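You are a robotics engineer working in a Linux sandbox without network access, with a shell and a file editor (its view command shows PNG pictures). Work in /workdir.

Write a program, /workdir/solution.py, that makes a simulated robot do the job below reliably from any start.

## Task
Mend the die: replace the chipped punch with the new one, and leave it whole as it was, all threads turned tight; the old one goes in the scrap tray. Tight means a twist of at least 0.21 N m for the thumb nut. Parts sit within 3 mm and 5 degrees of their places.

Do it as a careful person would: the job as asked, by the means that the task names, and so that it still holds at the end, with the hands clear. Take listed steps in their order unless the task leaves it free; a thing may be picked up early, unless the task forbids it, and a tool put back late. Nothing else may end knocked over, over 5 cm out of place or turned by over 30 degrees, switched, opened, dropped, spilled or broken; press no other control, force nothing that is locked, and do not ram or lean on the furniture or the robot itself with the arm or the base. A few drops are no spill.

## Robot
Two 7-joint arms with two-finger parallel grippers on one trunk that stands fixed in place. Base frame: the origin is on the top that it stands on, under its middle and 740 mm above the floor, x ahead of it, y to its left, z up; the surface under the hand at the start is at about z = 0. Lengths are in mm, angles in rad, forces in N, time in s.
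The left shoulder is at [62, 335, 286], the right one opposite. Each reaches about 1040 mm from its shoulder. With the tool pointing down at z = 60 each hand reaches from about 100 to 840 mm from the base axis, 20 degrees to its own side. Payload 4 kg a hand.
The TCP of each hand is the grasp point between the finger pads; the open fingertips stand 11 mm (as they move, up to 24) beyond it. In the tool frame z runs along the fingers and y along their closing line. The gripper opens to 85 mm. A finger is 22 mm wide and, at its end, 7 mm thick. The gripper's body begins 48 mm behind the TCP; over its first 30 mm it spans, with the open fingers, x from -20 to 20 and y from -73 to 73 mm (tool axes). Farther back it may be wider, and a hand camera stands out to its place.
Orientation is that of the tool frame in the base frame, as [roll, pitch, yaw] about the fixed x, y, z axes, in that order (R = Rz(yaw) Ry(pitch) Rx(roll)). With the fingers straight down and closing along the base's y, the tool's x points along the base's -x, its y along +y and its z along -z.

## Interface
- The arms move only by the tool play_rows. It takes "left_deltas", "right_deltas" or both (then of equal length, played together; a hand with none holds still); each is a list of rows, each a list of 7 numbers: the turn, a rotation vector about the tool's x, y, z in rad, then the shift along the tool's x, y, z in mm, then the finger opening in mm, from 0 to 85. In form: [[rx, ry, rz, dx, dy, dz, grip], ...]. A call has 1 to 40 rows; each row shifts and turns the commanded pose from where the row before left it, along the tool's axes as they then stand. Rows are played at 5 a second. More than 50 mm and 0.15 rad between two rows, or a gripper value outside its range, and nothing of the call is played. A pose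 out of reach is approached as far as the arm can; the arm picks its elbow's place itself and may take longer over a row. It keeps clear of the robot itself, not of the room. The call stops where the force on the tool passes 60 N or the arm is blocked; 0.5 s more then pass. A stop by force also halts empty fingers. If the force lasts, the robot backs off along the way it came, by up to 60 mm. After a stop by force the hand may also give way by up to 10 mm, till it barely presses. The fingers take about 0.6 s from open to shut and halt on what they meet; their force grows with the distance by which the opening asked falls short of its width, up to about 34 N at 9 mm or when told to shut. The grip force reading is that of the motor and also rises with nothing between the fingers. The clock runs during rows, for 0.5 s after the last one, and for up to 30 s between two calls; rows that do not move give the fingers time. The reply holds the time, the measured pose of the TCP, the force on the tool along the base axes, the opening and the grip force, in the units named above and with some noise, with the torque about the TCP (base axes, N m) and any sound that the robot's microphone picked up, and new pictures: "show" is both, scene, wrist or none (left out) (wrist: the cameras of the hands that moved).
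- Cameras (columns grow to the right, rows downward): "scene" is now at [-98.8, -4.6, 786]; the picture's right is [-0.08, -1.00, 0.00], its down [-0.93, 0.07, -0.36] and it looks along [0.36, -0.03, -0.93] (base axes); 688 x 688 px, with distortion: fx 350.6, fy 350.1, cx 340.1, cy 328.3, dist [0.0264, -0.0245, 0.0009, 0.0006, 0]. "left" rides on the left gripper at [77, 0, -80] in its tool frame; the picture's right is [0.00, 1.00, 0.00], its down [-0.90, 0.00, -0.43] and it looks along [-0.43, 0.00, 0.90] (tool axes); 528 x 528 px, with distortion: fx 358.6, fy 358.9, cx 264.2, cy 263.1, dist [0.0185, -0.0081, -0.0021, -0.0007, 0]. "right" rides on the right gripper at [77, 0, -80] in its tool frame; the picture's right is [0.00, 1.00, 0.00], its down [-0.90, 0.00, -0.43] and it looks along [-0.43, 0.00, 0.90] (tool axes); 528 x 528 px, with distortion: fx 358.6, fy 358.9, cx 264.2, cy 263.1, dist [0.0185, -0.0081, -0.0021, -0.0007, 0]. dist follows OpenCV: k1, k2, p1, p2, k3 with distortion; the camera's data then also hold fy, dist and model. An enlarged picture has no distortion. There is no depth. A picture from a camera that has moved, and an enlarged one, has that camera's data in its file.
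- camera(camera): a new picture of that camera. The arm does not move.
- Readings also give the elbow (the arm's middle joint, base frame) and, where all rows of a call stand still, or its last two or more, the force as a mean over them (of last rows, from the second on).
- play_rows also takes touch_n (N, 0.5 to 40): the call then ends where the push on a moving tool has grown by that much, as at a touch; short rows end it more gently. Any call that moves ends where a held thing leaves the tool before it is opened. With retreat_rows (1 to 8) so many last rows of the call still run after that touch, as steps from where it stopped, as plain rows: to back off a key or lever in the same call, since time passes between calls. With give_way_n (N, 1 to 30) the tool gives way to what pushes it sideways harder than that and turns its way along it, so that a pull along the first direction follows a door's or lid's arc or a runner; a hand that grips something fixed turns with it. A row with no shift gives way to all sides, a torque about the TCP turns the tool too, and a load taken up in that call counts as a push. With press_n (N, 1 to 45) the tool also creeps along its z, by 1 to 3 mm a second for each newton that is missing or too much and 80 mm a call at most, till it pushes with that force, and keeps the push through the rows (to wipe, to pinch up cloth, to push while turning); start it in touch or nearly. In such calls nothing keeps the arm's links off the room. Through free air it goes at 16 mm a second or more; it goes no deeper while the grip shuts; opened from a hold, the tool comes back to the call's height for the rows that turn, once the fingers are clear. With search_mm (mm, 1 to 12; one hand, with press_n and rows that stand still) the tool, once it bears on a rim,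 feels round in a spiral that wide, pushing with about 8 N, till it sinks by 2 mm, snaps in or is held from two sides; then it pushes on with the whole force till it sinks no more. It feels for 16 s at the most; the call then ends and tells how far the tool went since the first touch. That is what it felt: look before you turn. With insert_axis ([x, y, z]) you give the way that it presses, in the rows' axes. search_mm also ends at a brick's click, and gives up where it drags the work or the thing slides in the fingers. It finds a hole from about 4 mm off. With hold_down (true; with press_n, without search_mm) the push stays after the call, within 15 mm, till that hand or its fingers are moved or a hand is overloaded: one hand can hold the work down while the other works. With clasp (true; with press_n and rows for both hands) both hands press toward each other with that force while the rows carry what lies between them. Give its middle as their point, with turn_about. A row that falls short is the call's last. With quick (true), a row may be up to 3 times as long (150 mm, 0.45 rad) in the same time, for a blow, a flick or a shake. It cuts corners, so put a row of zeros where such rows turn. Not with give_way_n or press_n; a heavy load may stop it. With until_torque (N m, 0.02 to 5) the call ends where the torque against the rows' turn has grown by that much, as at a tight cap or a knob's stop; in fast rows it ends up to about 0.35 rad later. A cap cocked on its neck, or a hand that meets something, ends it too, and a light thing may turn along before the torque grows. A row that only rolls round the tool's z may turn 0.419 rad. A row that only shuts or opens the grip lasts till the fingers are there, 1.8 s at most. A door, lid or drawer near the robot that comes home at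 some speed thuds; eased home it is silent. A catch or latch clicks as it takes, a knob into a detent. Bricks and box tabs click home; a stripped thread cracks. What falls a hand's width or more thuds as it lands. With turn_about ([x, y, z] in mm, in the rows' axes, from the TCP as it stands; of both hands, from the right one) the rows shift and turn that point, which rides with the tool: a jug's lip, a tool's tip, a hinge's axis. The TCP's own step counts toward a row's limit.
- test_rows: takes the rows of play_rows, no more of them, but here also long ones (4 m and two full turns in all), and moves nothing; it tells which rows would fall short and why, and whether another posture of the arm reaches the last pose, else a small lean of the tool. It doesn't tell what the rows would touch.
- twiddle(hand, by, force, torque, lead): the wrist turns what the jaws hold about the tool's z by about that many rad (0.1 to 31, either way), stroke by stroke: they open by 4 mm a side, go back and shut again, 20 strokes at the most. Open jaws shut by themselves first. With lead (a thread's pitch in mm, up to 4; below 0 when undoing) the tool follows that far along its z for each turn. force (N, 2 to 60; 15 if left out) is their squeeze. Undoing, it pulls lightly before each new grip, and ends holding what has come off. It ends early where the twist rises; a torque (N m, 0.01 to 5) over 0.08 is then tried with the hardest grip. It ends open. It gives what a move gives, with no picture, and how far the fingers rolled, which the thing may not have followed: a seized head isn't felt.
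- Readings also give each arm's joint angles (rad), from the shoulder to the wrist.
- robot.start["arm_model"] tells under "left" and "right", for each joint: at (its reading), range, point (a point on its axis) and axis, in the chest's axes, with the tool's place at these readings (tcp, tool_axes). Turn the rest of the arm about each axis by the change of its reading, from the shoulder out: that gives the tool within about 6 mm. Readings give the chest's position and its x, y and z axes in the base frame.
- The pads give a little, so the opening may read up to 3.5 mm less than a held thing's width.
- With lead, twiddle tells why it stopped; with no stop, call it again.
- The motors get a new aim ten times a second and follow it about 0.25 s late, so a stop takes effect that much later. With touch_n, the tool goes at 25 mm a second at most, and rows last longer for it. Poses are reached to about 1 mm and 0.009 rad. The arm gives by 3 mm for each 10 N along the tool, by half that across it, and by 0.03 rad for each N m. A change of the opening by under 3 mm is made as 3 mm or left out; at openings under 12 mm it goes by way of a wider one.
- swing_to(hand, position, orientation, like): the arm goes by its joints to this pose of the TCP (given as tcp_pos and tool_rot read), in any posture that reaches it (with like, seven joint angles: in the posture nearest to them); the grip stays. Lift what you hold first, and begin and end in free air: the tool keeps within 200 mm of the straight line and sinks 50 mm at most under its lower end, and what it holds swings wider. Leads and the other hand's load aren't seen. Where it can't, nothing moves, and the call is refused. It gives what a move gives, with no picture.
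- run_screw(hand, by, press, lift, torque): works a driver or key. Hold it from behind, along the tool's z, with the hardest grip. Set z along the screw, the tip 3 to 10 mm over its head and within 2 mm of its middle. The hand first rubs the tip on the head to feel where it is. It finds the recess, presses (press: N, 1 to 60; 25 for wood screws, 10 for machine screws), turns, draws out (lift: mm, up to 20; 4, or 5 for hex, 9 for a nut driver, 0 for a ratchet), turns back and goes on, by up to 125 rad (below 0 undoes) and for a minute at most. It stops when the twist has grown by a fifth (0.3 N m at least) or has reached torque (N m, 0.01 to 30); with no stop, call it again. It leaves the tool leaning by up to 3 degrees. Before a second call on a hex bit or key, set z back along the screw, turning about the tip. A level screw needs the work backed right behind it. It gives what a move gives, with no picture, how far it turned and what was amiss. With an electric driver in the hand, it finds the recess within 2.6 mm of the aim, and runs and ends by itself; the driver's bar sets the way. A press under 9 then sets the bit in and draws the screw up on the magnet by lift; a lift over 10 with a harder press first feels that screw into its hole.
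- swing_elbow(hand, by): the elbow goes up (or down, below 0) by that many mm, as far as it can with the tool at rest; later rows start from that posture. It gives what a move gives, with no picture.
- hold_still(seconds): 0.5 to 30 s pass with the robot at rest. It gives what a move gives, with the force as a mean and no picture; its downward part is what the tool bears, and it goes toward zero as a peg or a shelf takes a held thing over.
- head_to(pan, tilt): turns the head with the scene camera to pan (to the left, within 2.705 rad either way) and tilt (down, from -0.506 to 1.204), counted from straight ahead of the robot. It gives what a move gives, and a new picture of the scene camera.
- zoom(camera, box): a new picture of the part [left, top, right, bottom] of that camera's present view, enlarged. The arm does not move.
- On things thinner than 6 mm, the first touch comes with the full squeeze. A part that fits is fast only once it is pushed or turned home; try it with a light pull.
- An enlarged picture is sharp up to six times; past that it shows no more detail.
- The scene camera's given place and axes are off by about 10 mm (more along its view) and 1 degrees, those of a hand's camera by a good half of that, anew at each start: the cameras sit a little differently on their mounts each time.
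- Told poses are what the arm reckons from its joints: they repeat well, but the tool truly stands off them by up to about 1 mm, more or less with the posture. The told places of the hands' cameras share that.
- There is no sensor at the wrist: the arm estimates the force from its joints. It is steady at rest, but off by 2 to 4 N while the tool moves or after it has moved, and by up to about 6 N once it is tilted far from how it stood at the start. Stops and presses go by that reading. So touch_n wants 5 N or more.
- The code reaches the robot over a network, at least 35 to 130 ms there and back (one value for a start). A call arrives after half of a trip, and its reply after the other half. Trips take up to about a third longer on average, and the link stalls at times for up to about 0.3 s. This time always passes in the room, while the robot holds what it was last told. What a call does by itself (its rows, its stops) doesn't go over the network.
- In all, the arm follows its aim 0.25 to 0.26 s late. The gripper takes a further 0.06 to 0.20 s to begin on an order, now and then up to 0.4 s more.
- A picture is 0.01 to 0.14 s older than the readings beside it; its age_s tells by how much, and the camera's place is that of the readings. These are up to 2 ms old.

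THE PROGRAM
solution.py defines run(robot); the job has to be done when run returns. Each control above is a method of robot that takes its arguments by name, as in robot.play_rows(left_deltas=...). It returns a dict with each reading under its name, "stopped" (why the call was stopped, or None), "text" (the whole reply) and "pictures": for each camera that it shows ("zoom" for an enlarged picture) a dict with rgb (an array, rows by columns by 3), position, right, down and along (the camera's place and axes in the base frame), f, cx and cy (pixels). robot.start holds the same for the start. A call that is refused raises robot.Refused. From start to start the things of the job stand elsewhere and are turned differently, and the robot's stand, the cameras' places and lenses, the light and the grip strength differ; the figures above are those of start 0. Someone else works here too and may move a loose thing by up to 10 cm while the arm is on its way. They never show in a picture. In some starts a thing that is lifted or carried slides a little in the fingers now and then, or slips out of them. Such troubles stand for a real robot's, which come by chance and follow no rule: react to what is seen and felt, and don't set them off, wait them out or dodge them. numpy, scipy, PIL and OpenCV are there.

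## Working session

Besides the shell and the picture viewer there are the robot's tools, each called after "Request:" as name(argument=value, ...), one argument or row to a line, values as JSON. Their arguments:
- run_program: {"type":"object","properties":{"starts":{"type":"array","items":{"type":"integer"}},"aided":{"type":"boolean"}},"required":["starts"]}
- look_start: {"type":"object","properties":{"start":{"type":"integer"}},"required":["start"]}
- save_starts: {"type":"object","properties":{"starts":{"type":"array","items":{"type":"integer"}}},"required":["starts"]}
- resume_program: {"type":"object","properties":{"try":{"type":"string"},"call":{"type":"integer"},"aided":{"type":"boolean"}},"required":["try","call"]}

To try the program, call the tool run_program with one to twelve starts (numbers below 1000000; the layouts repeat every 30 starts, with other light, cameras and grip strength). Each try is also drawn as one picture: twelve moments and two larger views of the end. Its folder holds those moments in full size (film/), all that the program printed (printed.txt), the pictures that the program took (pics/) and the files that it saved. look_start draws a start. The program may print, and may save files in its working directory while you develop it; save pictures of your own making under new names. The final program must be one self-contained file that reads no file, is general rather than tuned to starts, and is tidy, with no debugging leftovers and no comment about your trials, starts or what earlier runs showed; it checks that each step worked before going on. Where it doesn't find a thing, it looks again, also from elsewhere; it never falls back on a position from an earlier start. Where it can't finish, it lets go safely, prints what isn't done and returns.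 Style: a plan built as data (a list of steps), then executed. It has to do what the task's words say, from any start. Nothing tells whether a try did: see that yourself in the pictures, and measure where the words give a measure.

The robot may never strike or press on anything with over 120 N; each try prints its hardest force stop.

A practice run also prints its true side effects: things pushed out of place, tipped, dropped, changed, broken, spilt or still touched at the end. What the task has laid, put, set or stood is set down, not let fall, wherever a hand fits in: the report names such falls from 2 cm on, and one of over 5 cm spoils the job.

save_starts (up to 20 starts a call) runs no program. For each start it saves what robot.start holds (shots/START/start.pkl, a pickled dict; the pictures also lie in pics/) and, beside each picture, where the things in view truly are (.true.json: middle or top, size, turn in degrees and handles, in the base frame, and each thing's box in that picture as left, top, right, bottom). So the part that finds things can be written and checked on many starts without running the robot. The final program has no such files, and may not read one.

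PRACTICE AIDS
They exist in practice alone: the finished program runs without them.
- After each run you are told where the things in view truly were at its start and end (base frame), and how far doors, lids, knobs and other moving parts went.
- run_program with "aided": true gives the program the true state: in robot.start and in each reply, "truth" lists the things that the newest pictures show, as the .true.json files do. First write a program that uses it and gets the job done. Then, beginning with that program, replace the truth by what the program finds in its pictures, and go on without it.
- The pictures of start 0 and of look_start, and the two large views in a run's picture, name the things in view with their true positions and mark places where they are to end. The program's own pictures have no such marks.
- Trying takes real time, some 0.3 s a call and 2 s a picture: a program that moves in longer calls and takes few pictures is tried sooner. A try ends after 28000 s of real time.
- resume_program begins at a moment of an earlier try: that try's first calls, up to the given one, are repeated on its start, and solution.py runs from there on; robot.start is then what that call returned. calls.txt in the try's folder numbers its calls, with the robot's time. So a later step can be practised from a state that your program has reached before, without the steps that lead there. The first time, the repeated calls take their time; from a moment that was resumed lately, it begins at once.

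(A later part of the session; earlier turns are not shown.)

```bash
cd /workdir && cat src/a_base.py src/b_vision.py
```

```text
"""Mend a die: swap its chipped punch for the new one and put it together again.

The things of the job are modelled as stacks of simple solids.  The same models are matched to
the pictures, tell what hides what, and are the obstacles round which the arms' paths are planned.
Lengths are in mm, angles in rad, and poses are 4 x 4 matrices in the base frame.
"""
import itertools
from collections import Counter
from dataclasses import dataclass

import cv2
import numpy as np
from numpy.linalg import inv, norm
from scipy.spatial.transform import Rotation


class Mishap(Exception):
    """Something did not go as planned; the step may be tried again."""


class NoWay(Mishap):
    """An arm cannot get where it should."""


# --------------------------------------------------------------------------------------- poses

EAST, NORTH, UP = np.eye(3)
DOWNWARD = np.column_stack([NORTH, EAST, -UP])      # a tool that points down, at heading 0
HEADINGS = np.arange(24) * np.pi / 12


def turn(vector):
    """The rotation matrices of rotation vectors."""
    vector = np.array(vector, float)
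    return Rotation.from_rotvec(vector.reshape(-1, 3)).as_matrix().reshape(vector.shape + (3,))


def turn_of(axes):
    """The rotation vectors of rotation matrices."""
    return Rotation.from_matrix(np.array(axes).reshape(-1, 3, 3)).as_rotvec().reshape(axes.shape[:-1])


def pose(position=(0, 0, 0), axes=np.eye(3)):
    position = np.asarray(position, float)
    result = np.zeros(np.broadcast_shapes(position.shape[:-1], axes.shape[:-2]) + (4, 4))
    result[..., :3, :3], result[..., :3, 3], result[..., 3, 3] = axes, position, 1
    return result


def spun(angle, axis=UP):
    return pose(axes=turn(np.multiply.outer(angle, axis)))


def pointing(headings, lean=0.):
    """The axes of a tool that points down but for a lean about its closing line."""
    return turn(np.multiply.outer(headings, UP)) @ DOWNWARD @ turn(np.multiply.outer(lean, NORTH))


def raised(frame, height):
    return pose(np.multiply.outer(height, UP)) @ frame


def placed(frame, points):
    """Points given in a frame, as seen from outside it."""
    return points @ np.swapaxes(frame[..., :3, :3], -1, -2) + frame[..., None, :3, 3]


def nudge(frame, change):
    """The motion that shifts and turns by the six numbers of change, in the axes of frame."""
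    return frame @ pose(change[..., :3], turn(change[..., 3:])) @ inv(frame)


def unit(vectors):
    return vectors / np.maximum(norm(vectors, axis=-1, keepdims=True), 1e-9)


def bearing(vectors):
    return np.arctan2(vectors[..., 1], vectors[..., 0])


def heading(frame):
    """The bearing of a frame's y axis: a tool's closing line, or the way across a plate."""
    return bearing(frame[..., :3, 1])


def wrapped(angle, period=2 * np.pi):
    return (angle + period / 2) % period - period / 2


def grid(*axes):
    return np.stack(np.meshgrid(*axes, indexing='ij'), -1).reshape(-1, len(axes))


def ranked(options, costs):
    """The options whose cost is finite, the cheapest first."""
    return options[np.argsort(costs, kind='stable')[:np.isfinite(costs).sum()]]


# -------------------------------------------------------------------------------------- things

@dataclass(frozen=True)
class Solid:
    """An upright box, or a cylinder where it has no width, in the frame of its thing."""
    length: float
    width: float
    bottom: float
    top: float
    colour: str = ''        # of its top face; a solid without one is not looked for
    x: float = 0
    y: float = 0
    bevel: float = 0        # by this much the top face is smaller all round
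    holes: tuple = ()       # (x, diameter) of each hole in the top face
    flanks: bool = False    # the outline of a cylinder's side is looked for as well

    @property
    def thick(self):
        """Whether it is more than an outline."""
        return self.top - self.bottom > 1

    def distance(self, points):
        x, y = np.abs(points[..., 0] - self.x), np.abs(points[..., 1] - self.y)
        z = np.maximum(self.bottom - points[..., 2], points[..., 2] - self.top)
        if self.width:
            beyond = np.stack([x - self.length / 2, y - self.width / 2, z])
        else:
            beyond = np.stack([np.hypot(x, y) - self.length / 2, z])
        return norm(np.maximum(beyond, 0), axis=0) + np.minimum(beyond.max(0), 0)

    def crosses(self, points, eye):
        """Whether the solid stands between each point and the eye."""
        start = points - [self.x, self.y, (self.top + self.bottom) / 2]
        way = eye - points + 1e-9
        half = np.array([self.length, self.width or self.length, self.top - self.bottom]) / 2
        ends = np.stack([(-half - start) / way, (half - start) / way])
        enter, leave = np.maximum(ends.min(0).max(-1), 0), np.minimum(ends.max(0).min(-1), 1)
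        if self.width:
            return enter < leave
        nearest = -(start * way)[:, :2].sum(-1) / (way * way)[:, :2].sum(-1)
        passing = start + np.clip(nearest, enter, leave)[:, None] * way
        return (enter < leave) & (norm(passing[:, :2], axis=-1) < half[0])

    def patch(self, up):
        """Points on the side that is turned up, well within its edges."""
        if self.width:
            points = grid(np.linspace(-.44, .44, 9) * self.length, np.linspace(-.37, .37, 4) * self.width, [0])
        elif up[2] > .7:
            points = .3 * self.length * circle(0)[::3]
        else:
            return self.length / 2 * unit(up * (1, 1, 0)) + np.linspace(self.bottom + 3, self.top - 3, 7)[:, None] * UP
        for x, diameter in self.holes:
            points = points[norm(points - x * EAST, axis=-1) > diameter / 2 + 4]
        return points + (self.x, self.y, self.top)

    def contours(self, eye):
        """Its edges, each as points, their tangents, a point on the inner side and a colour."""
        centre = np.array([self.x, self.y, self.top])
        a, b = self.length / 2 - self.bevel, self.width / 2 - self.bevel
        if self.width:
            for along, across, reach, offset in ((EAST, NORTH, a, b), (NORTH, EAST, b, a)) if eye[2] > self.top else ():
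                steps = np.linspace(5 - reach, reach - 5, int(np.clip(reach / 2.5, 4, 32)))[:, None]
                for side in (-offset, offset):
                    yield centre + steps * along + side * across, along, centre, self.colour
        else:
            radial = circle(a)
            yield centre + a * radial, np.cross(UP, radial), centre - UP, self.colour
        for x, diameter in self.holes:
            radial, middle = circle(diameter / 2), centre + x * EAST
            yield middle + diameter / 2 * radial, np.cross(UP, radial), middle + diameter * radial, self.colour
        if self.flanks:
            axis = centre - np.arange(2, self.top - self.bottom - 1, 1.5)[:, None] * UP
            side = unit(np.cross(UP, eye - centre)) * self.length / 2
            for sign in (-1, 1):
                yield axis + sign * side, UP, axis, 'other'
            radial, foot = circle(self.length / 2), centre + (self.bottom - self.top) * UP
            yield foot + self.length / 2 * radial, np.cross(UP, radial), foot + 3 * UP, 'other'


def circle(radius):
    angles = np.linspace(0, 2 * np.pi, int(np.clip(4 * radius, 20, 48)), endpoint=False)
    return np.column_stack([np.cos(angles), np.sin(angles), 0 * angles])


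def rod(diameter, bottom, top, colour='', **details):
    return Solid(diameter, 0, bottom, top, colour, **details)


POST_X, PITCH, THREAD = 52, 1.25, 7.5       # the posts' places; their thread's pitch and length
NUT_HOME = 98                               # the height of a nut's foot when it is screwed down
POST_HOLES = ((-POST_X, 14.5), (POST_X, 14.5))
DIE = (Solid(160, 96, 0, 20, 'dark', bevel=.4), Solid(126, 40, 20, 60),
       Solid(136, 44, 60, 70, 'steel', holes=((0, 11.2),)),
       *(rod(14, 70, 84, 'steel', x=x, bevel=.9) for x in (-22, 22)),
       *(rod(13, 70, 93, x=x) for x in (-POST_X, POST_X)),
       *(rod(8, 93, 115, 'steel', x=x, bevel=.9) for x in (-POST_X, POST_X)))
BACKING_PLATE = (Solid(136, 44, 0, 18, 'blue', holes=POST_HOLES),)
SHANK_PLATE = (Solid(136, 44, 0, 10, 'dark', holes=POST_HOLES), rod(18, 10, 36.7, 'steel', bevel=.4))
NUT = (rod(30, 0, 15, 'gold', bevel=.9, holes=((0, 8.7),)),)
NEW_PUNCH = (rod(14, 30, 44, 'gold', bevel=.9, flanks=True), rod(9, 6, 30, flanks=True), rod(5, 0, 6, flanks=True))
OLD_PUNCH = (rod(14, 30, 44, 'red', flanks=True), rod(9, 6, 30, flanks=True), rod(5, 0, 6))
TRAY_FLOOR = 4
TRAY = (Solid(130, 100, 25.9, 26, 'red'), Solid(130, 100, 0, TRAY_FLOOR),
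        *(Solid(130, 5, 0, 26, y=y) for y in (-47.5, 47.5)), *(Solid(5, 100, 0, 26, x=x) for x in (-62.5, 62.5)))
RACK = (Solid(70, 34, 0, 44, 'white', holes=((-18.5, 10), (18.5, 10))), Solid(104, 16, 0, 3))
LEAFLET = (Solid(420, 297, -4, 0, 'other'), Solid(420, 230, -50, 0, y=-33))
MAST = (rod(94, 0, 46), rod(50, 46, 88), Solid(177, 46, 86, 118, x=-6.5), rod(72, 86, 118, x=-68))
POLE, POLE_FOOT = (rod(38, 0, 720),), pose((5, 0, 102), turn(-.248 * NORTH))
COLUMN = (rod(96, 0, 230), rod(136, 230, 345))

UPRIGHT = np.eye(4)
LEAFLET_STANDING = pose((0, 0, 132.5), turn(1.1 * EAST))
PUNCH_LYING = pose((0, 0, 2.5), turn(1.44 * NORTH))
NUT_ON_RIM = pose((0, 0, 14.7), turn(np.pi / 2 * NORTH))


class Thing:
    """Solids with a pose.  A thing may ride on a carrier: the die, the tray or an arm."""

    def __init__(self, name, solids, where=None, postures=(UPRIGHT,), doubt=0):
        self.name, self.solids, self.body = name, solids, solids[0]
        self.postures = postures        # the ways in which it can rest on a level top
        self.doubt = doubt              # how far it may be from where it is thought to be
        self.carrier, self.found = None, where is not None
        self.local = where if self.found else postures[0]
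        self.extent = max(norm([abs(s.x) + s.length / 2, abs(s.y) + (s.width or s.length) / 2,
                                max(s.top, -s.bottom)]) for s in solids)

    @property
    def known(self):
        return self.found and (self.carrier is None or self.carrier.known)

    @property
    def pose(self):
        return self.local if self.carrier is None else self.carrier.pose @ self.local

    @pose.setter
    def pose(self, where):
        self.local = where if self.carrier is None else inv(self.carrier.pose) @ where

    @property
    def centre(self):
        """The middle of its first solid, by which it is gripped."""
        return placed(self.pose, np.array([[0, 0, (self.body.top + self.body.bottom) / 2]]))[0]

    @property
    def upright(self):
        return self.pose[2, 2] > .7

    @property
    def breadth(self):
        return self.body.width or self.body.length

    @property
    def round(self):
        """Whether it is the same however it is turned about the vertical."""
        return self.upright and not self.body.width

    def hand_over(self, carrier):
        where, self.carrier = self.pose, carrier
        self.pose = where

    def lose(self):
        self.hand_over(None)
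        self.found = False

    def distance(self, points, within=100):
        local = placed(inv(self.pose), points)
        near = (local ** 2).sum(-1) < (self.extent + within) ** 2
        result, local = np.full(near.shape, float(within)), local[near]
        result[near] = np.min([solid.distance(local) for solid in self.solids if solid.thick], axis=0)
        return result

    def hides(self, points, eye):
        back = inv(self.pose)
        points, eye = placed(back, points), placed(back, eye[None])[0]
        return np.any([solid.crosses(points, eye) for solid in self.solids if solid.thick], axis=0)


class Part(Thing):
    """A thing that the hands move.

    Its seat is where it comes to rest when it is put on the die, in the die's frame, and its entry
    is how far above that it is still clear of the die.
    """

    def __init__(self, name, solids, seat, entry, postures=(UPRIGHT,)):
        super().__init__(name, solids, postures=postures)
        self.seat, self.entry = pose(seat), entry
        self.opening = self.breadth + 13

    def grasps(self, lean, headings=HEADINGS):
        """The poses of a tool that grips it with this lean, with the fingertips just above its foot."""
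        if self.body.width:
            headings = heading(self.pose) + np.array([0, np.pi])
        elif not self.upright:
            headings = bearing(self.pose[:3, 2]) + np.array([-np.pi / 2, np.pi / 2])
        height = self.body.top - self.body.bottom if self.upright else 14
        depth, sine = height / 2 - (2.1 if self.body.width else 1.6), np.sin(lean)
        depth = min(depth, (depth - (11 - 10 * abs(sine)) * abs(sine)) / np.cos(lean))
        return pose(self.centre, pointing(headings, lean)) @ pose((10 * sine, 0, depth - fingertip(self.breadth)))

    def grasp_like(self, tool, lean=0.):
        """Its grasp with this lean whose heading is nearest to that of the tool."""
        grasps = self.grasps(lean, heading(tool)[None])
        return grasps[np.argmin(np.abs(wrapped(heading(grasps) - heading(tool))))]

    def turnings(self, where):
        """The poses that are as good as this one."""
        return where @ spun(HEADINGS[::2]) if where[2, 2] > .7 and not self.body.width else where[None]

    def balls(self):
        """Balls in its own frame that roughly fill it."""
        if self.body.width:
            return np.array([(x, y, 9, 11) for x in np.linspace(-60, 60, 7) for y in (-13, 13)])
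        if self.body.flanks:
            return np.array([(0, 0, z, 6) for z in (6, 17, 28, 38)])
        return np.column_stack([8 * circle(0)[::4] + 7.5 * UP, np.full(5, 7.5)])


def fingertip(gap):
    """How far the fingertips stand beyond the TCP at this opening."""
    return np.interp(gap, [0, 14, 30, 44, 60, 85], [24.3, 24.4, 23.8, 22.2, 19.3, 11])


# -------------------------------------------------------------------------------------- vision

ROOM = (-400, 800), (-800, 800)         # the ranges of x and y in which things are looked for
COLOURS = ('mat', 'other', 'gold', 'red', 'blue', 'dark', 'steel', 'white')


def colour_bits(rgb):
    """For each pixel, one bit for each of COLOURS that it may pass for."""
    hue, sat, val = cv2.split(cv2.cvtColor(rgb / 255, cv2.COLOR_RGB2HSV))
    green = (hue > 125) & (hue < 185) & (sat > .35) & (val > .08)
    bluish = (hue > 185) & (hue < 290)
    tests = dict(mat=green, other=~green,
                 gold=(hue > 25) & (hue < 65) & (sat > np.minimum(.34, 1.2 - val)) & (val > .15),
                 red=((hue > 335) | (hue < 18)) & (sat > .45) & (val > .12),
                 blue=(hue > 190) & (hue < 235) & (sat > .68) & (val > .12),
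                 dark=(sat < .35) & (val < .62) | bluish & (sat > .2) | (val < .08),
                 steel=sat < .35, white=(sat < .34) & (val > .45))
    return sum(tests[name].astype(np.uint8) << bit for bit, name in enumerate(COLOURS))


def camera_pose(picture):
    axes = np.column_stack([picture['right'], picture['down'], picture['along']])
    return pose(picture['position'], turn(turn_of(axes)))


class Camera:
    """One of the robot's cameras, with what is known of the error in its told place."""

    def __init__(self, name, picture, doubt, arm=None):
        self.name, self.doubt, self.arm = name, doubt, arm
        self.focus, self.middle = picture['f'], np.array([picture['cx'], picture['cy']])
        self.size = len(picture['rgb'])
        self.mount = inv(arm.pose) @ camera_pose(picture) if arm else camera_pose(picture)
        self.correction, self.calibrated = np.eye(4), False

    @property
    def pose(self):
        return (self.arm.pose @ self.mount if self.arm else self.mount) @ self.correction

    def box(self, point, radius):
        """The part of the picture that shows a ball round this point."""
        x, y, depth = placed(inv(self.pose), point[None])[0]
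        half = np.clip(radius * self.focus / max(depth, 1), self.size / 12, self.size / 2)
        middle = np.clip(self.middle + self.focus * np.array([x, y]) / max(depth, 1), half, self.size - half)
        corner = (middle - half).astype(int)
        return [*corner.tolist(), *(corner + int(2 * half)).tolist()]

    def adopt(self, view, doubt):
        """Take over the error that was found in the place of this view."""
        self.correction, self.doubt, self.calibrated = inv(view.told) @ view.pose, doubt, True
        view.doubt = doubt


class View:
    """An undistorted picture, the place of its camera, and which of its pixels the robot leaves clear."""

    def __init__(self, picture, camera, balls):
        self.told, self.doubt = camera_pose(picture), camera.doubt
        self.pose = self.told @ camera.correction
        self.focus, self.middle = picture['f'], np.array([picture['cx'], picture['cy']])
        self.rgb = cv2.GaussianBlur(picture['rgb'].astype(np.float32), (0, 0), .8)
        self.bits = colour_bits(self.rgb)
        self.clear = self.clear_of(balls)

    def clear_of(self, balls):
        height, width = self.bits.shape
        pixels = grid(np.arange(1.5, height, 4), np.arange(1.5, width, 4))[:, ::-1]
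        rays = unit(np.column_stack([(pixels - self.middle) / self.focus, np.ones(len(pixels))]))
        centres = placed(inv(self.pose), balls[:, :3])
        tangents = (centres ** 2).sum(-1) - balls[:, 3] ** 2
        ahead = (tangents > 400) & (centres[:, 2] > 0)
        missed = (rays @ centres[ahead].T < np.sqrt(tangents[ahead])).all(-1)
        clear = cv2.resize(missed.reshape(len(np.arange(1.5, height, 4)), -1).astype(np.uint8), (width, height)) > 0
        clear[:2] = clear[-2:] = clear[:, :2] = clear[:, -2:] = False
        return clear

    @property
    def eye(self):
        return self.pose[:3, 3]

    def project(self, points):
        local = placed(inv(self.pose), points)
        return local[..., :2] * (self.focus / np.maximum(local[..., 2:], 1)) + self.middle

    def pixel_size(self, point):
        return max((point - self.eye) @ self.pose[:3, 2], 20) / self.focus

    def lookup(self, points):
        """The pixels that show these points, as an index, and whether those are in clear view."""
        pixels = np.clip(self.project(points) + .5, 0, np.array(self.bits.shape[::-1]) - 1).astype(int)
        index = pixels[..., 1], pixels[..., 0]
        return index, self.clear[index]

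    def shows(self, points, colour):
        index, clear = self.lookup(points)
        return clear & (self.bits[index] >> COLOURS.index(colour) & 1 > 0)

    def sees(self, points, things=()):
        """Whether each point is in the picture with neither the robot nor a thing before it."""
        seen = self.lookup(points)[1]
        for thing in things:
            if seen.any():
                seen[seen] = ~thing.hides(points[seen], self.eye)
        return seen


@dataclass
class Marks:
    """Points on the edges of things, with normals that point outward, square to the line of sight."""
    points: np.ndarray
    normals: np.ndarray
    colours: np.ndarray

    @classmethod
    def of(cls, things, eye):
        found = [(np.zeros((0, 3)), np.zeros((0, 3)), np.zeros(0, int))]
        for thing in things:
            local_eye = placed(inv(thing.pose), eye[None])[0]
            for solid in thing.solids:
                for points, tangents, inner, colour in solid.contours(local_eye) if solid.colour or solid.flanks else ():
                    normals = unit(np.cross(tangents, points - local_eye))
                    normals *= np.sign((normals * (points - inner)).sum(-1, keepdims=True))
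                    if colour:
                        found.append((placed(thing.pose, points), normals @ thing.pose[:3, :3].T,
                                      np.full(len(points), COLOURS.index(colour))))
        return cls(*map(np.concatenate, zip(*found)))

    def __getitem__(self, chosen):
        return Marks(self.points[chosen], self.normals[chosen], self.colours[chosen])

    def __len__(self):
        return len(self.points)

    def seen_in(self, view, things):
        return self[view.sees(self.points + .5 * self.normals + 1.5 * unit(view.eye - self.points), things)]

    def contrast(self, view, motions, reach):
        """For each motion of the marks, how well they lie on edges with their colour inside."""
        scores = []
        for some in np.array_split(motions, 1 + len(motions) * len(self) // 100000):
            inner, seen = view.lookup(placed(some, self.points - reach * self.normals))
            outer, seen_too = view.lookup(placed(some, self.points + reach * self.normals))
            colour = (view.bits[inner] >> self.colours & 1) * (1 - (view.bits[outer] >> self.colours & 1))
            step = np.minimum(np.abs(view.rgb[inner] - view.rgb[outer]).sum(-1) / 60, 1)
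            scores.append(((colour + step) * (seen & seen_too)).mean(-1))
        return np.concatenate(scores)

    def offsets(self, view, reach):
        """How far along its normal the picture has an edge near each mark, and how clear that is."""
        pixel = view.pixel_size(self.points.mean(0))
        reach, spacing = max(reach, 2 * pixel), max(reach / 16, pixel / 2)
        steps = np.arange(-round(reach / spacing) - 2, round(reach / spacing) + 3) * spacing
        pixels = view.project(self.points[:, None] + steps[:, None] * self.normals[:, None])
        profile = cv2.remap(view.rgb, pixels.astype(np.float32), None, cv2.INTER_LINEAR, None, cv2.BORDER_REPLICATE)
        slope, steps = norm(profile[:, 2:] - profile[:, :-2], axis=-1) * pixel / spacing, steps[1:-1]
        before, middle, after = slope[:, :-2], slope[:, 1:-1], slope[:, 2:]
        merit = np.sqrt(middle) * (middle >= before) * (middle > after) * np.exp(-(steps[1:-1] / reach) ** 2)
        best = np.arange(len(self)), merit.argmax(-1)
        shift = (after - before)[best] / np.maximum(2 * (2 * middle - before - after)[best], 1e-6)
        clearness = np.clip((middle[best] - 3) / 12, 0, 1) * (merit[best] > 0)
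        return steps[1:-1][best[1]] + np.clip(shift, -.5, .5) * spacing, clearness


def leverage(marks, frame):
    """How far each mark moves along its normal for each of the six ways in which frame may move."""
    normals = marks.normals @ frame[:3, :3]
    return np.hstack([normals, np.cross(placed(inv(frame), marks.points), normals)])


def search(view, things, others, frame, spans):
    """Move things[0], with the rest riding on it, to its best match within spans in the axes of frame."""
    marks = Marks.of(things, view.eye).seen_in(view, things + others)
    if len(marks) < 12:
        return
    marks = marks[::1 + len(marks) // 160]
    arm = norm(marks.points - frame[:3, 3], axis=-1).mean()
    step = max(1.2, view.pixel_size(frame[:3, 3]), max(spans[:3]) / 9)
    counts = np.ceil(np.multiply(spans, [1, 1, 1, arm, arm, arm]) / step).astype(int)
    changes = grid(*(np.linspace(-span, span, 2 * count + 1) for span, count in zip(spans, counts)))
    motions = nudge(frame, changes)
    remoteness = norm(changes / np.maximum(spans, 1e-9), axis=-1)
    things[0].pose = motions[np.argmax(marks.contrast(view, motions, step) - .03 * remoteness)] @ things[0].pose


def settle(views, things, others, frame, leeway, camera_leeway=np.zeros(6), reaches=(3, 2, 1.2, .8, .8)):
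    """Fit the pose of things[0], and with camera_leeway that of the views, to the edges in the views."""
    leeway = np.maximum(np.r_[leeway, camera_leeway], 1e-6)
    total = np.zeros(12)
    for reach in reaches:
        rows, misses, weights, scales = [], [], [], []
        for view in views:
            marks = Marks.of(things, view.eye).seen_in(view, things + others)
            if len(marks):
                miss, clearness = marks.offsets(view, reach)
                rows.append(np.hstack([leverage(marks, frame), -leverage(marks, view.pose)]))
                misses.append(miss)
                weights.append(clearness)
                scales.append(np.full(len(marks), max(reach / 3, view.pixel_size(frame[:3, 3]) / 2)))
        if not rows:
            break
        rows, misses, weights, scales = map(np.concatenate, (rows, misses, weights, scales))
        change = np.zeros(12)
        for _ in range(6):
            trust = weights / (scales ** 2 + (misses - rows @ change) ** 2) / 8
            change = np.linalg.solve((rows.T * trust) @ rows + np.diag(leeway ** -2.),
                                     (rows.T * trust) @ misses - total / leeway ** 2)
        total += change
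        motion, step = nudge(frame, change[:6]), nudge(np.eye(4), change[6:])
        things[0].pose, frame = motion @ things[0].pose, motion @ frame
        for view in views:
            view.pose = view.pose @ step


def colouring(view, things, others, colour=None):
    """The share of the things' upper faces in view that shows their own colour, or this one."""
    shown = [[]]
    for thing, solid in ((thing, solid) for thing in things for solid in thing.solids if solid.colour):
        points = placed(thing.pose, solid.patch(thing.pose[2, :3]))
        seen = view.sees(points + unit(view.eye - points), things + others)
        own = 'other' if solid.colour == 'steel' else solid.colour      # steel mirrors whatever is over it
        shown.append(view.shows(points[seen], colour or own))
    return np.concatenate(shown).sum() / max(sum(map(len, shown)), 3)


def agreement(view, things, others, slack=None):
    """How well the view bears out the things where they are thought to be, from 0 to 1.

    Edges are judged for each direction in the picture by itself, and the worst one counts.
    """
    marks = Marks.of(things, view.eye).seen_in(view, things + others)
    if len(marks) < 16:
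        return 0
    slack = max(slack or .6 + things[0].extent / 120, view.doubt / 6, view.pixel_size(marks.points.mean(0)))
    miss, clearness = marks.offsets(view, 1.5 * slack)
    weights = (marks.normals @ view.pose[:3, :3] @ circle(0)[:10].T) ** 4
    shares = ((np.abs(miss) < slack) & (clearness > .2)) @ weights / np.maximum(weights.sum(0), 2)
    return shares.min() * colouring(view, things, others)


def fit(view, things, others, spans, leeway, axes=np.eye(3)):
    """Fit things[0] to the view, both from where it is and after a search; tell how well the better agrees."""
    thing, before, fits = things[0], things[0].local, []
    for odds in (1, .9):
        thing.local = before
        if odds < 1:
            search(view, things, others, pose(thing.centre, axes), spans)
        settle([view], [thing], things[1:] + others, pose(thing.centre, axes), leeway)
        score = agreement(view, things, others)
        fits.append((odds * score, score, thing.local))
    _, score, thing.local = max(fits, key=lambda each: each[0])
    return score


def exposure(view, thing, others):
    """The share of a thing's main outline that the view has a free sight of."""
    outline = Marks.of([Thing(thing.name, thing.solids[:1], thing.pose)], view.eye)
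    outline = outline[outline.colours == COLOURS.index(thing.body.colour)]
    return len(outline.seen_in(view, [thing] + others)) / max(len(outline), 1)


def sightings(view, things, others, posture, top, count=6):
    """The likeliest poses of things[0] in this posture, anywhere on the bench's top."""
    thing, above = things[0], 2000 * UP
    thing.pose = posture
    marks = Marks.of(things, above)
    marks = marks[~np.any([each.hides(marks.points + .5 * marks.normals + 1.5 * UP, above) for each in things], 0)]
    marks = marks[::1 + len(marks) // 100]
    middle = thing.centre + thing.upright * (thing.body.top - thing.body.bottom) / 2 * UP
    step = np.clip(thing.breadth / 12, 2, 14)
    cells = grid(*(np.arange(low, high, step) for low, high in ROOM), middle[2:])
    cells = cells[~view.shows(cells, 'mat')]
    if thing.breadth < 40:
        cells = cells[view.sees(cells, others)]
    ring = cells[:, None] + .33 * thing.breadth * circle(0)[::2]
    cells = cells[view.shows(ring, thing.body.colour).mean(-1) > .35]
    reach = norm(marks.points[:, :2] - middle[:2], axis=-1).max()
    period = 1e-9 if thing.round else np.pi if thing.upright else 2 * np.pi
    motions = (pose(cells)[:, None] @ spun(np.arange(0, period, 1.5 * step / reach)) @ pose(-middle)).reshape(-1, 4, 4)
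    foot = marks.points[marks.points[:, 2] < marks.points[:, 2].min() + 15]
    motions = motions[(top.distance(placed(motions, foot[::1 + len(foot) // 6])) < -15).mean(-1) > .6]
    if not len(motions):
        return []
    motions = motions[np.argsort(-marks[::5].contrast(view, motions, step))[:4000]]
    scores, places, found = marks.contrast(view, motions, step), placed(motions, middle[None])[:, 0], []
    while len(found) < count and scores.max() > .25:
        found.append(motions[scores.argmax()] @ posture)
        scores[norm(places - places[scores.argmax()], axis=-1) < min(thing.breadth / 2, 60)] = 0
    return found
```

```bash
cd /workdir && cat src/c_bench.py src/d_arm.py
```

```text
# --------------------------------------------------------------------------------------- bench

CELL = 5
FLOOR_PLAN = grid(*(np.arange(low, high, CELL) for low, high in ROOM), [0.]).reshape(
    (ROOM[0][1] - ROOM[0][0]) // CELL, -1, 3)
MATCH = .55         # the least agreement at which a thing counts as seen


class Bench:
    """What is known of the bench and of the things on it."""

    def __init__(self, columns):
        self.die, self.tray, self.rack = Thing('die', DIE), Thing('scrap tray', TRAY), Thing('rack', RACK)
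        self.leaflet = Thing('leaflet', LEAFLET, postures=(LEAFLET_STANDING,))
        self.nuts = [Part(name, NUT, (x, 0, NUT_HOME + THREAD), 14, (UPRIGHT, NUT_ON_RIM))
                     for name, x in (('first nut', -POST_X), ('second nut', POST_X))]
        self.plates = [Part('shank plate', SHANK_PLATE, (0, 0, 88), 33),
                       Part('backing plate', BACKING_PLATE, (0, 0, 70), 51)]
        self.old_punch, self.new_punch = (Part(name, solids, (0, 0, 40), 36, (UPRIGHT, PUNCH_LYING))
                                          for name, solids in (('chipped punch', OLD_PUNCH), ('new punch', NEW_PUNCH)))
        for part in self.nuts + self.plates + [self.old_punch]:
            part.carrier, part.local, part.found = self.die, raised(part.seat, -THREAD * (part in self.nuts)), True
        self.things = [self.die, self.leaflet, self.tray, self.rack,
                       *self.nuts, *self.plates, self.old_punch, self.new_punch]
        self.fixtures = [Thing('mast', MAST, np.eye(4), doubt=3), Thing('pole', POLE, POLE_FOOT, doubt=5),
                         *(Thing('column', COLUMN, pose(foot), doubt=3) for foot in columns)]
        self.top, self.walls = None, []
        self.free = np.zeros(FLOOR_PLAN.shape[:2], bool)

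    def __getitem__(self, name):
        return next(thing for thing in self.things if thing.name == name)

    def besides(self, *things):
        """Every known thing but these."""
        return [thing for thing in self.things + self.fixtures if thing.known and thing not in things]

    def group(self, thing):
        """A thing and the parts by which it is also recognised."""
        return [thing] + [part for part in self.nuts + self.plates if part.carrier is thing]

    def trace(self, view):
        """Find the outline of the mat on which the robot stands, and any wall along its long sides."""
        colours, green = view.rgb[view.lookup(FLOOR_PLAN)[0]] + 1, view.shows(FLOOR_PLAN, 'mat')
        near = green & (np.abs(norm(FLOOR_PLAN, axis=-1) - 100) < 25) & (FLOOR_PLAN[..., 0] > 0)
        if not near.any():
            raise Mishap('the mat is not to be seen')
        usual = np.median(colours[near], axis=0)
        alike = green & (norm(unit(colours) - unit(usual), axis=-1) < .16) & (colours[..., 1] > .5 * usual[1])
        _, labels = cv2.connectedComponents(cv2.morphologyEx(alike.astype(np.uint8), cv2.MORPH_OPEN, np.ones((3, 3))))
        mat = np.isin(labels, labels[near]) & (labels > 0)
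        middle, sides, angle = cv2.minAreaRect(FLOOR_PLAN[mat][:, :2].astype(np.float32))
        frame = pose((*middle, 0)) @ spun(np.radians(angle + 90 * (sides[0] < sides[1])))
        self.top, self.walls = Thing('mat', (Solid(max(sides), min(sides), -400, 400),), frame), []
        for angle in (-np.pi / 2, np.pi / 2):
            edge = frame @ spun(angle) @ pose((min(sides) / 2 + 25, 0, 0))
            points = placed(edge, grid([0], np.linspace(-.5, .5, 30) * max(sides), [20, 60, 120, 180, 240]))
            points = points[view.sees(points, self.fixtures)]
            faced = (edge[:3, 3] - view.eye) @ edge[:3, 0] > 60
            if faced and view.shows(points, 'steel').sum() > max(10, .8 * len(points)):
                self.walls.append(Thing('wall', (Solid(600, 3000, -500, 2000, x=300),), edge, doubt=15))
        self.free[:] = False

    def note_free(self, view):
        """Enter in the floor plan where the view shows bare mat and where it shows something else."""
        cells = FLOOR_PLAN.reshape(-1, 3)
        seen = view.sees(cells, self.besides()) & (self.top.distance(cells) < 0)
        self.free.flat[seen] = view.shows(cells[seen], 'mat')

    def seated(self, thing):
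        """Whether it is a part that is thought to be in its place on the die."""
        if not (isinstance(thing, Part) and thing.upright and self.die.known):
            return False
        return (np.abs((thing.pose - self.die.pose @ thing.seat)[:3, 3]) < (4, 4, 12)).all()

    def match(self, thing, view, span):
        """Fit a thing to the view near where it is thought to be, and tell how well it agrees."""
        group, twist = self.group(thing), 0 if thing.round else min(.3, span / thing.extent)
        spans, leeway = [span, span, 0, 0, 0, twist], [3, 3, 0, 0, 0, twist]
        if self.seated(thing):
            thing.pose, spans, leeway = self.die.pose @ thing.seat, np.zeros(6), [1.5, 1.5, .9, 0, 0, .02]
            if thing in self.nuts:
                spans, leeway = [0, 0, 11, 0, 0, 0], [1, 1, 3, 0, 0, 0]
        return fit(view, group, self.besides(*group), spans, leeway)

    def confirm(self, thing, view):
        """Whether the view shows the thing about where it is thought to be; if so, update its pose."""
        before = thing.local
        if self.match(thing, view, 6 + max(view.doubt, thing.doubt)) < MATCH:
            thing.local = before
            return False
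        thing.doubt = view.doubt
        return True

    def solitude(self, thing, view):
        """The share of bare mat in what the view shows of the bench close round a thing."""
        cells = FLOOR_PLAN[np.abs(thing.distance(FLOOR_PLAN) - 18) < 8]
        cells = cells[view.sees(cells, self.besides(thing) + [thing])]
        return view.shows(cells, 'mat').mean() if len(cells) > 10 else 1

    def candidates(self, thing, view):
        """The poses in which the view may show the thing, each as (score, pose)."""
        before, found = thing.pose, []
        group = self.group(thing)
        others = self.besides(*group)
        guesses = [guess for posture in thing.postures for guess in sightings(view, group, others, posture, self.top)]
        if isinstance(thing, Part) and self.die.known:
            guesses.append(self.die.pose @ thing.seat)
        for guess in guesses:
            thing.pose = guess
            score = self.match(thing, view, 6 + thing.breadth / 20)
            score *= min(1, .4 + exposure(view, thing, others)) * min(1, .3 + self.solitude(thing, view))
            flipped = thing.upright and abs(wrapped(heading(thing.pose) - heading(before))) > np.pi / 2
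            least = MATCH / 2 if thing is self.leaflet else MATCH       # its edges merge with the wall
            if score > least and min(other.distance(thing.centre[None])[0] for other in others) > -5:
                found.append((score, thing.pose @ spun(np.pi * flipped)))
        thing.pose = before
        return found

    def enter(self, thing, where, doubt):
        """Note that the thing has been seen there, and what it rests on."""
        thing.carrier, thing.local, thing.doubt, thing.found = None, where, doubt, True
        in_tray = (np.abs(placed(inv(self.tray.pose), thing.centre[None])[0, :2]) < (60, 45)).all()
        if self.seated(thing):
            thing.hand_over(self.die)
        elif isinstance(thing, Part) and self.tray.known and in_tray:
            thing.hand_over(self.tray)

    def spot(self, thing, view):
        """Whether the view shows the thing anywhere; if so, update its pose."""
        found = self.candidates(thing, view)
        if found:
            self.enter(thing, max(found, key=lambda each: each[0])[1], view.doubt)
        return bool(found)

    def refresh(self, view):
        """Update whatever stands on the bench by itself and lies well within the view."""
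        for thing in self.things:
            if thing.known and thing.carrier is None and thing is not self.leaflet:
                group = self.group(thing)
                others = self.besides(*group)
                if exposure(view, thing, others) > .6 and not self.confirm(thing, view):
                    if colouring(view, group, others, 'mat') > .2:
                        self.spot(thing, view)
        self.note_free(view)

    def room(self, part, poses):
        """For each pose, the width of the bare strip of mat that would be left round the part."""
        spans = CELL * cv2.distanceTransform(cv2.medianBlur(self.free.astype(np.uint8), 3), cv2.DIST_L2, 5)
        ends = np.linspace(-1, 1, 5) * (part.body.length / 2 - 14) if part.body.width else np.zeros(1)
        points = placed(poses, np.outer(ends, EAST) + 10 * UP)
        cells = np.clip(np.rint((points - FLOOR_PLAN[0, 0])[..., :2] / CELL).astype(int), 0, np.array(spans.shape) - 1)
        others = [thing.distance(points) - thing.doubt for thing in self.besides(part)
                  if isinstance(thing.carrier, (Thing, type(None)))]
        return np.min([spans[cells[..., 0], cells[..., 1]], *others], axis=0).min(-1) - part.breadth / 2

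    def spots(self, part, spacing=4):
        """Upright poses on bare mat where the part may be set down, the handiest first."""
        cells = FLOOR_PLAN[::spacing, ::spacing][self.free[::spacing, ::spacing]]
        poses = (pose(cells)[:, None] @ spun(HEADINGS[::2] + heading(self.top.pose))).reshape(-1, 4, 4)
        room, places = self.room(part, poses), poses[:, :3, 3]
        cost = norm(places - self.die.centre, axis=-1) + 8 * np.maximum(30 - room, 0)
        if self.new_punch.carrier is None and part is not self.new_punch:
            cost += 4 * np.maximum(90 + part.body.length / 2 - norm(places - self.new_punch.centre, axis=-1), 0)
        return ranked(poses, np.where(room > 12, cost, np.inf))[:3600]


# ---------------------------------------------------------------------------------------- arms

ELBOW_UP = np.array([0, .4, 0, 1.6, 0, 1.1, 0])     # a posture with the tool down and the elbow over the arm
LEVELS = (0, 170, 210, 270, 340, 420)               # the heights at which a hand may cross the bench
HOP = np.array([.8, .8, .8, .8, .8, .8, 1.6])       # the most that each joint turns in one swing
TRIAL = .28                                         # the roll over which a twist is felt


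def hand_balls(gap):
    """Balls (x, y, z, radius) in the tool frame that cover the gripper, its camera and the wrist."""
    tip, half, balls = fingertip(gap), gap / 2, []
    for side in (-1, 1):
        balls += [(x, side * (half + 4), tip - back, 4.5) for x in (-7, 0, 7) for back in (4.5, 12, 20)]
        balls += [(x, side * (half + out), tip - back, radius) for x in (-5, 5)
                  for out, back, radius in ((8, 29, 8.5), (15, 39, 10))]
        balls += [(0, side * (half + 19), tip - 53, 16), (0, side * (half / 2 + 36), -50, 18),
                  (0, side * 47, -72, 23), (0, side * (half / 2 + 10), -44, 15), (-48, side * 22, -162, 30)]
    balls += [(0, 0, -70, 23), (82, 0, -92, 26), (50, 0, -118, 20), (0, 0, -112, 42)]
    return np.array(balls + [(0, 0, z, 47) for z in (-150, -190, -230, -270)])


def hand_on(part):
    """The balls of a hand that shuts on the part or lets go of it."""
    return np.vstack([hand_balls(part.opening), hand_balls(part.breadth)])


def hand_rising(part):
    """The balls of an upright hand on the part, and of the room that it needs to leave upward."""
    return np.vstack([hand_on(part), hand_on(part) - (0, 0, 50, 0)])


def balls_at(frame, balls):
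    centres = placed(frame, balls[:, :3])
    return np.concatenate([centres, np.broadcast_to(balls[:, 3:], centres.shape[:-1] + (1,))], -1)


class Chain:
    """The joints of one arm.  Every method takes many postures at once."""

    def __init__(self, model, chest):
        self.rest_angles, self.limits = np.array(model['at']), np.array(model['range'])
        self.points, self.axes = np.add(model['point'], chest), unit(np.array(model['axis']))
        self.tool = pose(np.add(model['tcp'], chest), turn(turn_of(np.array(model['tool_axes']).T)))
        self.cross = np.cross(np.eye(3), self.axes[:, None])
        self.shoulder = self.points[1]

    def forward(self, angles):
        """The tool's pose, and a point on each joint's axis with the direction of that axis."""
        change = (angles - self.rest_angles)[..., None, None]
        turns = np.eye(3) + np.sin(change) * self.cross + (1 - np.cos(change)) * (self.cross @ self.cross)
        axes, shift, points, directions = np.eye(3), np.zeros(angles.shape[:-1] + (3,)), [], []
        for joint, (point, axis) in enumerate(zip(self.points, self.axes)):
            points.append(axes @ point + shift)
            axes = axes @ turns[..., joint, :, :]
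            directions.append(axes @ axis)
            shift = points[-1] - axes @ point
        return pose(shift, axes) @ self.tool, np.stack(points, -2), np.stack(directions, -2)

    def toward(self, angles, goals):
        """One least-motion step of the joints toward the goals, and how far off the tool was."""
        tool, points, axes = self.forward(angles)
        twist = turn_of(goals[..., :3, :3] @ np.swapaxes(tool[..., :3, :3], -1, -2))
        error = np.concatenate([(goals - tool)[..., :3, 3] / 1000, twist], -1)
        rates = np.concatenate([np.cross(axes, tool[..., None, :3, 3] - points) / 1000, axes], -1)
        step = rates @ np.linalg.solve(np.swapaxes(rates, -1, -2) @ rates + 1e-5 * np.eye(6), error[..., None])
        step = step[..., 0] / np.maximum(1, np.abs(step).max((-1, -2))[..., None] / .4)
        return angles + step, norm(error, axis=-1)

    def reach(self, angles, goals, steps):
        """The postures near these that come nearest to the goals, and whether they get there."""
        for _ in range(steps):
            angles, error = self.toward(angles, goals)
        return angles, error < .004

    def solve(self, goals):
        """The postures with the elbow up that come nearest to the goals, and whether they get there."""
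        tool, points, axes = self.forward(ELBOW_UP)
        wrists = goals[..., :3, 3] - norm(points[5] - tool[:3, 3]) * goals[..., :3, 2]
        swing = wrapped(bearing(wrists - points[1]) - bearing(points[5] - points[1]))
        angles = np.zeros(swing.shape + (7,)) + ELBOW_UP
        angles[..., 0] += swing * np.sign(axes[0, 2])
        angles[..., 6] += (heading(goals) - heading(tool) - swing) * np.sign(axes[6, 2])
        angles, reached = self.reach(angles, goals, 12)
        return wrapped(angles), reached

    def trail(self, angles, path):
        """The postures in which the arm follows a path from this one, as far as it can."""
        postures = []
        for goal in path:
            angles, reached = self.reach(angles, goal, 3)
            if not reached:
                break
            postures.append(angles)
        return np.reshape(postures, (-1, 7))

    def hops(self, first, last, radius):
        """Postures that lead from first to last in short swings: directly, or round the shoulder at this radius."""
        corners = np.array([first, last])
        if radius:
            tools = self.forward(corners)[0]
            outward = (tools[:, :3, 3] - self.shoulder) * (1, 1, 0)
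            corners = np.array([first, *self.reach(corners, pose(radius * unit(outward) - outward) @ tools, 6)[0], last])
        legs = [np.linspace(a, b, int(np.max(np.abs(b - a) / HOP)) + 2)[1:] for a, b in zip(corners, corners[1:])]
        return np.vstack([first, *legs])

    def balls(self, angles, carried):
        """Balls that cover the arm's links and what is given in the tool's frame."""
        tool, points, _ = self.forward(angles)
        shoulder, elbow, wrist = (points[..., joint, None, :] for joint in (1, 3, 5))
        centres = np.concatenate([shoulder + (elbow - shoulder) * np.linspace(0, 1, 9)[:, None],
                                  elbow + (wrist - elbow) * np.linspace(0, 1, 7)[1:, None]], -2)
        links = np.concatenate([centres, np.full(centres.shape[:-1] + (1,), 54.)], -1)
        return np.concatenate([links, balls_at(tool, carried)], -2)

    def strain(self, angles):
        """A cost for coming near the joints' ends or a straight elbow or wrist; it is infinite at them."""
        spare = np.minimum(angles - self.limits[:, 0], self.limits[:, 1] - angles)
        bend = angles[..., [3, 5]].min(-1)
        cost = 100 * np.maximum(.25 - spare, 0).sum(-1) + 60 * np.maximum(.8 - bend, 0)
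        return np.where((spare.min(-1) > .03) & (bend > .3), cost, np.inf)


def clearances(balls, obstacles):
    """For each set of balls, its distance from the bench and from each obstacle."""
    centres, radii = balls[..., 3:, :3], balls[..., 3:, 3]
    gaps = [centres[..., 2]] + [thing.distance(centres) - thing.doubt for thing in obstacles]
    return np.stack([(gap - radii).min(-1) for gap in gaps], -1)


def line(start, end, pace=30):
    """The poses that lead straight from start to end, one for each row."""
    way, twist = (end - start)[:3, 3], turn_of(start[:3, :3].T @ end[:3, :3])
    count = int(max(norm(way) / pace, norm(twist) / .13)) + 1
    share = np.arange(1, count + 1)[:, None] / count
    return pose(start[:3, 3] + share * way, start[:3, :3] @ turn(share * twist))


class Link:
    """The robot's controls, and its newest readings."""

    def __init__(self, robot):
        self.robot, self.readings = robot, dict(robot.start)

    def call(self, control, **arguments):
        try:
            reply = getattr(self.robot, control)(**arguments)
        except self.robot.Refused as refusal:
            raise NoWay(f'{control} was refused: {refusal}') from None
        self.readings.update(reply)
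        return reply


class Arm:
    """One arm with its gripper and its camera."""
    known = True

    def __init__(self, link, name):
        self.link, self.name = link, name
        self.chain = Chain(link.readings['arm_model'][name], link.readings['chest position'])
        self.camera = Camera(name, link.readings['pictures'][name], 15, self)
        self.upper_arm = Thing('upper arm', (rod(126, 345, 700),), pose(self.chain.shoulder * (1, 1, 0)))    # at rest
        self.grip = self.opening = 85.
        self.load, self.resting = None, False

    def reading(self, what):
        return np.array(self.link.readings[f'{self.name}_{what}'], float)

    @property
    def pose(self):
        return pose(self.reading('tcp_pos'), Rotation.from_euler('xyz', self.reading('tool_rot')).as_matrix())

    @property
    def angles(self):
        return self.reading('joint angles')

    def carried(self):
        """The balls of the hand and of what it holds, in the tool's frame."""
        hand = hand_balls(self.reading('finger_gap'))
        return np.vstack([hand, balls_at(self.load.local, self.load.balls())]) if self.load else hand

    def balls(self):
        links = self.chain.balls(self.angles, np.zeros((0, 4)))
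        return np.vstack([links, balls_at(self.pose, hand_balls(self.reading('finger_gap')))])

    def shape(self):
        """The arm as obstacles to the other one."""
        tool, points, _ = self.chain.forward(self.angles)
        things = [Thing('hand', (rod(220, -190, 30), rod(110, -360, -190)), tool, doubt=10)]
        for start, end in (points[[1, 3]], points[[3, 5]]):
            along = unit(end - start)
            side = unit(np.cross(along, EAST + .1 * NORTH))
            frame = pose(start, np.column_stack([side, np.cross(along, side), along]))
            things.append(Thing('link', (rod(116, 30, norm(end - start) + 50),), frame, doubt=5))
        return things

    # Planning

    def hazard(self, postures, carried, obstacles, least=0.):
        """A cost for each posture that grows near obstacles; it is infinite within the least distance."""
        cost = self.chain.strain(postures)
        able = np.isfinite(cost)
        gaps = clearances(self.chain.balls(postures[able], carried), obstacles)
        cost[able] += np.where((gaps > least).all(-1), (np.clip(25 - gaps, 0, 25) ** 2).sum(-1) / 25, np.inf)
        return cost

    def leeway(self, carried, obstacles):
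        """The least distances to keep from here on: none, or a little less than the arm has already."""
        return np.minimum(clearances(self.chain.balls(self.angles, carried), obstacles) - 1.5, 0)

    def rate(self, goals, carried, obstacles):
        """The cost of standing at each goal; it is infinite where that cannot be."""
        postures, reached = self.chain.solve(goals)
        cost = np.full(len(goals), np.inf)
        cost[reached] = self.hazard(postures[reached], carried, obstacles) + 2 * np.abs(postures[reached, 6])
        return cost

    def blind(self, goals, points, obstacles):
        """For each goal, whether something would stand between the hand's camera and the point."""
        eyes = (goals @ self.camera.mount)[:, :3, 3]
        return np.any([thing.hides(eyes, points) for thing in obstacles], axis=0)

    def route(self, goal, obstacles):
        """The best way to the goal: a pose to rise to, postures to swing through, a pose to descend from."""
        start, carried, chain = self.pose, self.carried(), self.chain
        least, options = self.leeway(carried, obstacles), []
        for radii in ((None,), (230, 330, 450)):
            for level in sorted({max(level, min(start[2, 3], goal[2, 3])) for level in LEVELS}):
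                out, over = (raised(end, max(level - end[2, 3], 0)) for end in (start, goal))
                up, down = line(start, out, 20), np.concatenate([[over], line(over, goal, 20)])
                rise, fall = chain.trail(self.angles, up), chain.trail(chain.solve(over)[0], down)
                for radius in radii if len(rise) == len(up) and len(fall) == len(down) else ():
                    hops = chain.hops(rise[-1], fall[0], radius)
                    postures = np.vstack([rise, *np.linspace(hops[:-1], hops[1:], 16, axis=1), fall])
                    times = .01 + np.abs(np.diff(postures, axis=0)).max(-1)
                    cost = times @ (3 + self.hazard(postures[1:], carried, obstacles, least))
                    if np.isfinite(cost):
                        options.append((cost, out, hops[1:-1], over))
            if options and min(option[0] for option in options) < 40:
                break
        if not options:
            raise NoWay(f'the {self.name} arm finds no way there')
        return min(options, key=lambda option: option[0])[1:]

    def rows(self, path):
        """The rows that lead along the path; what rounding takes from one is made up in the next."""
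        rows, reached = [], self.pose
        for goal in path:
            step = inv(reached) @ goal
            twist, shift = np.round(turn_of(step[:3, :3]), 3), np.round(step[:3, 3], 1)
            reached = reached @ pose(shift, turn(twist))
            rows.append([*twist.tolist(), *shift.tolist(), self.grip])
        return rows

    def accepts(self, path):
        """Whether the robot itself finds that it can follow the path."""
        chosen = np.unique(np.linspace(0, len(path) - 1, 40).round().astype(int))
        reply = self.link.call('test_rows', **{f'{self.name}_deltas': self.rows(path[chosen])})
        return 'fall short' not in reply['text']

    def free_roll(self, way, carried, obstacles):
        """How far the tool can roll about its axis from here, this way round (1 or -1)."""
        path = self.pose @ spun(way * np.arange(1, 66) / 10)
        costs = self.hazard(self.chain.trail(self.angles, path), carried, obstacles, self.leeway(carried, obstacles))
        count = np.argmax(np.append(np.isinf(costs), True))
        while count > 0 and not self.accepts(path[:count]):
            count = max(count - 3, 0)
        return count / 10

    # Moving

    def play(self, rows, **options):
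        """Play any number of rows.  Returns why they were stopped, if they were."""
        self.resting = False
        for first in range(0, len(rows), 40):
            reply = self.link.call('play_rows', **{f'{self.name}_deltas': rows[first:first + 40]}, **options)
            if reply['stopped']:
                return reply['stopped']
        return None

    def still(self, count=1):
        return [[0, 0, 0, 0, 0, 0, self.grip]] * count

    def follow(self, path):
        stopped = self.play(self.rows(path) + self.still())
        if stopped:
            raise Mishap(f'the {self.name} arm was stopped: {stopped}')

    def move(self, goal, pace=20):
        self.follow(line(self.pose, goal, pace))

    def approach(self, goal):
        """Go straight to the goal, ready to stop at a touch."""
        if self.play(self.rows(line(self.pose, goal, 5)), touch_n=12):
            raise Mishap(f'the {self.name} hand met something')

    def align(self, goal):
        """Go to a goal nearby and trim until the arm reports itself there."""
        for _ in range(4):
            self.move(goal)
            off = inv(self.pose) @ goal
            if norm(off[:2, 3]) < .45 and abs(off[2, 3]) < .7 and norm(turn_of(off[:3, :3])) < .008:
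                return

    def feel(self, height, force, pace=2.):
        """Go straight up or down by this height, slowly, unless the tool meets that force first."""
        return self.play(self.rows(line(self.pose, raised(self.pose, height), pace)), touch_n=force)

    def swing(self, goal, posture):
        self.resting = False
        reply = self.link.call('swing_to', hand=self.name, position=goal[:3, 3].tolist(), like=posture.tolist(),
                               orientation=Rotation.from_matrix(goal[:3, :3]).as_euler('xyz').tolist())
        if reply['stopped']:
            raise Mishap(f'the {self.name} arm was stopped: {reply["stopped"]}')

    def travel(self, goals, obstacles, ends):
        """Go through free air to the first goal from which the hand can go on to its end; tell which it is."""
        for number, (goal, end) in enumerate(zip(goals[:6], ends)):
            try:
                out, hops, over = self.route(goal, obstacles)
                if out[2, 3] > self.pose[2, 3] + 2:
                    self.move(out, pace=30)
                for posture in hops:
                    self.swing(self.chain.forward(posture)[0], posture)
                self.swing(over, self.chain.solve(over)[0])
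            except NoWay:
                continue
            if self.accepts(np.concatenate([line(over, goal), line(goal, end)])):
                if over[2, 3] > goal[2, 3] + 2:
                    self.move(goal, pace=30)
                return number
        raise NoWay(f'the {self.name} arm finds no way there')

    def open(self, gap):
        self.grip = self.opening = float(gap)
        self.play(self.still(1))

    def resistance(self):
        """The torque against a short roll, with the friction of the arm's own joints in it."""
        torques = []
        for _ in range(4):
            self.roll(TRIAL / 4, pace=TRIAL / 7, rest=0)
            torques.append(self.reading('ft_torque')[2])
        return np.mean(torques[1:])

    def shut(self, part):
        self.grip = 0.
        self.play(self.still(1))
        self.play(self.still(2))
        if not self.grips(part):
            raise Mishap(f'the fingers did not close on the {part.name}')

    def grips(self, part):
        return -5 < self.reading('finger_gap') - part.breadth < 3

    def roll(self, angle, rise=0., pace=.2, rest=1, **options):
        """Roll about the tool's axis while drawing back along it."""
        count = int(abs(angle) / pace) + 1
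        marks = np.round(np.linspace(0, -rise, count + 1), 1)
        rows = [[0, 0, angle / count, 0, 0, float(step), self.grip] for step in np.diff(marks).round(1)]
        return self.play(rows + self.still(rest), **options)
```

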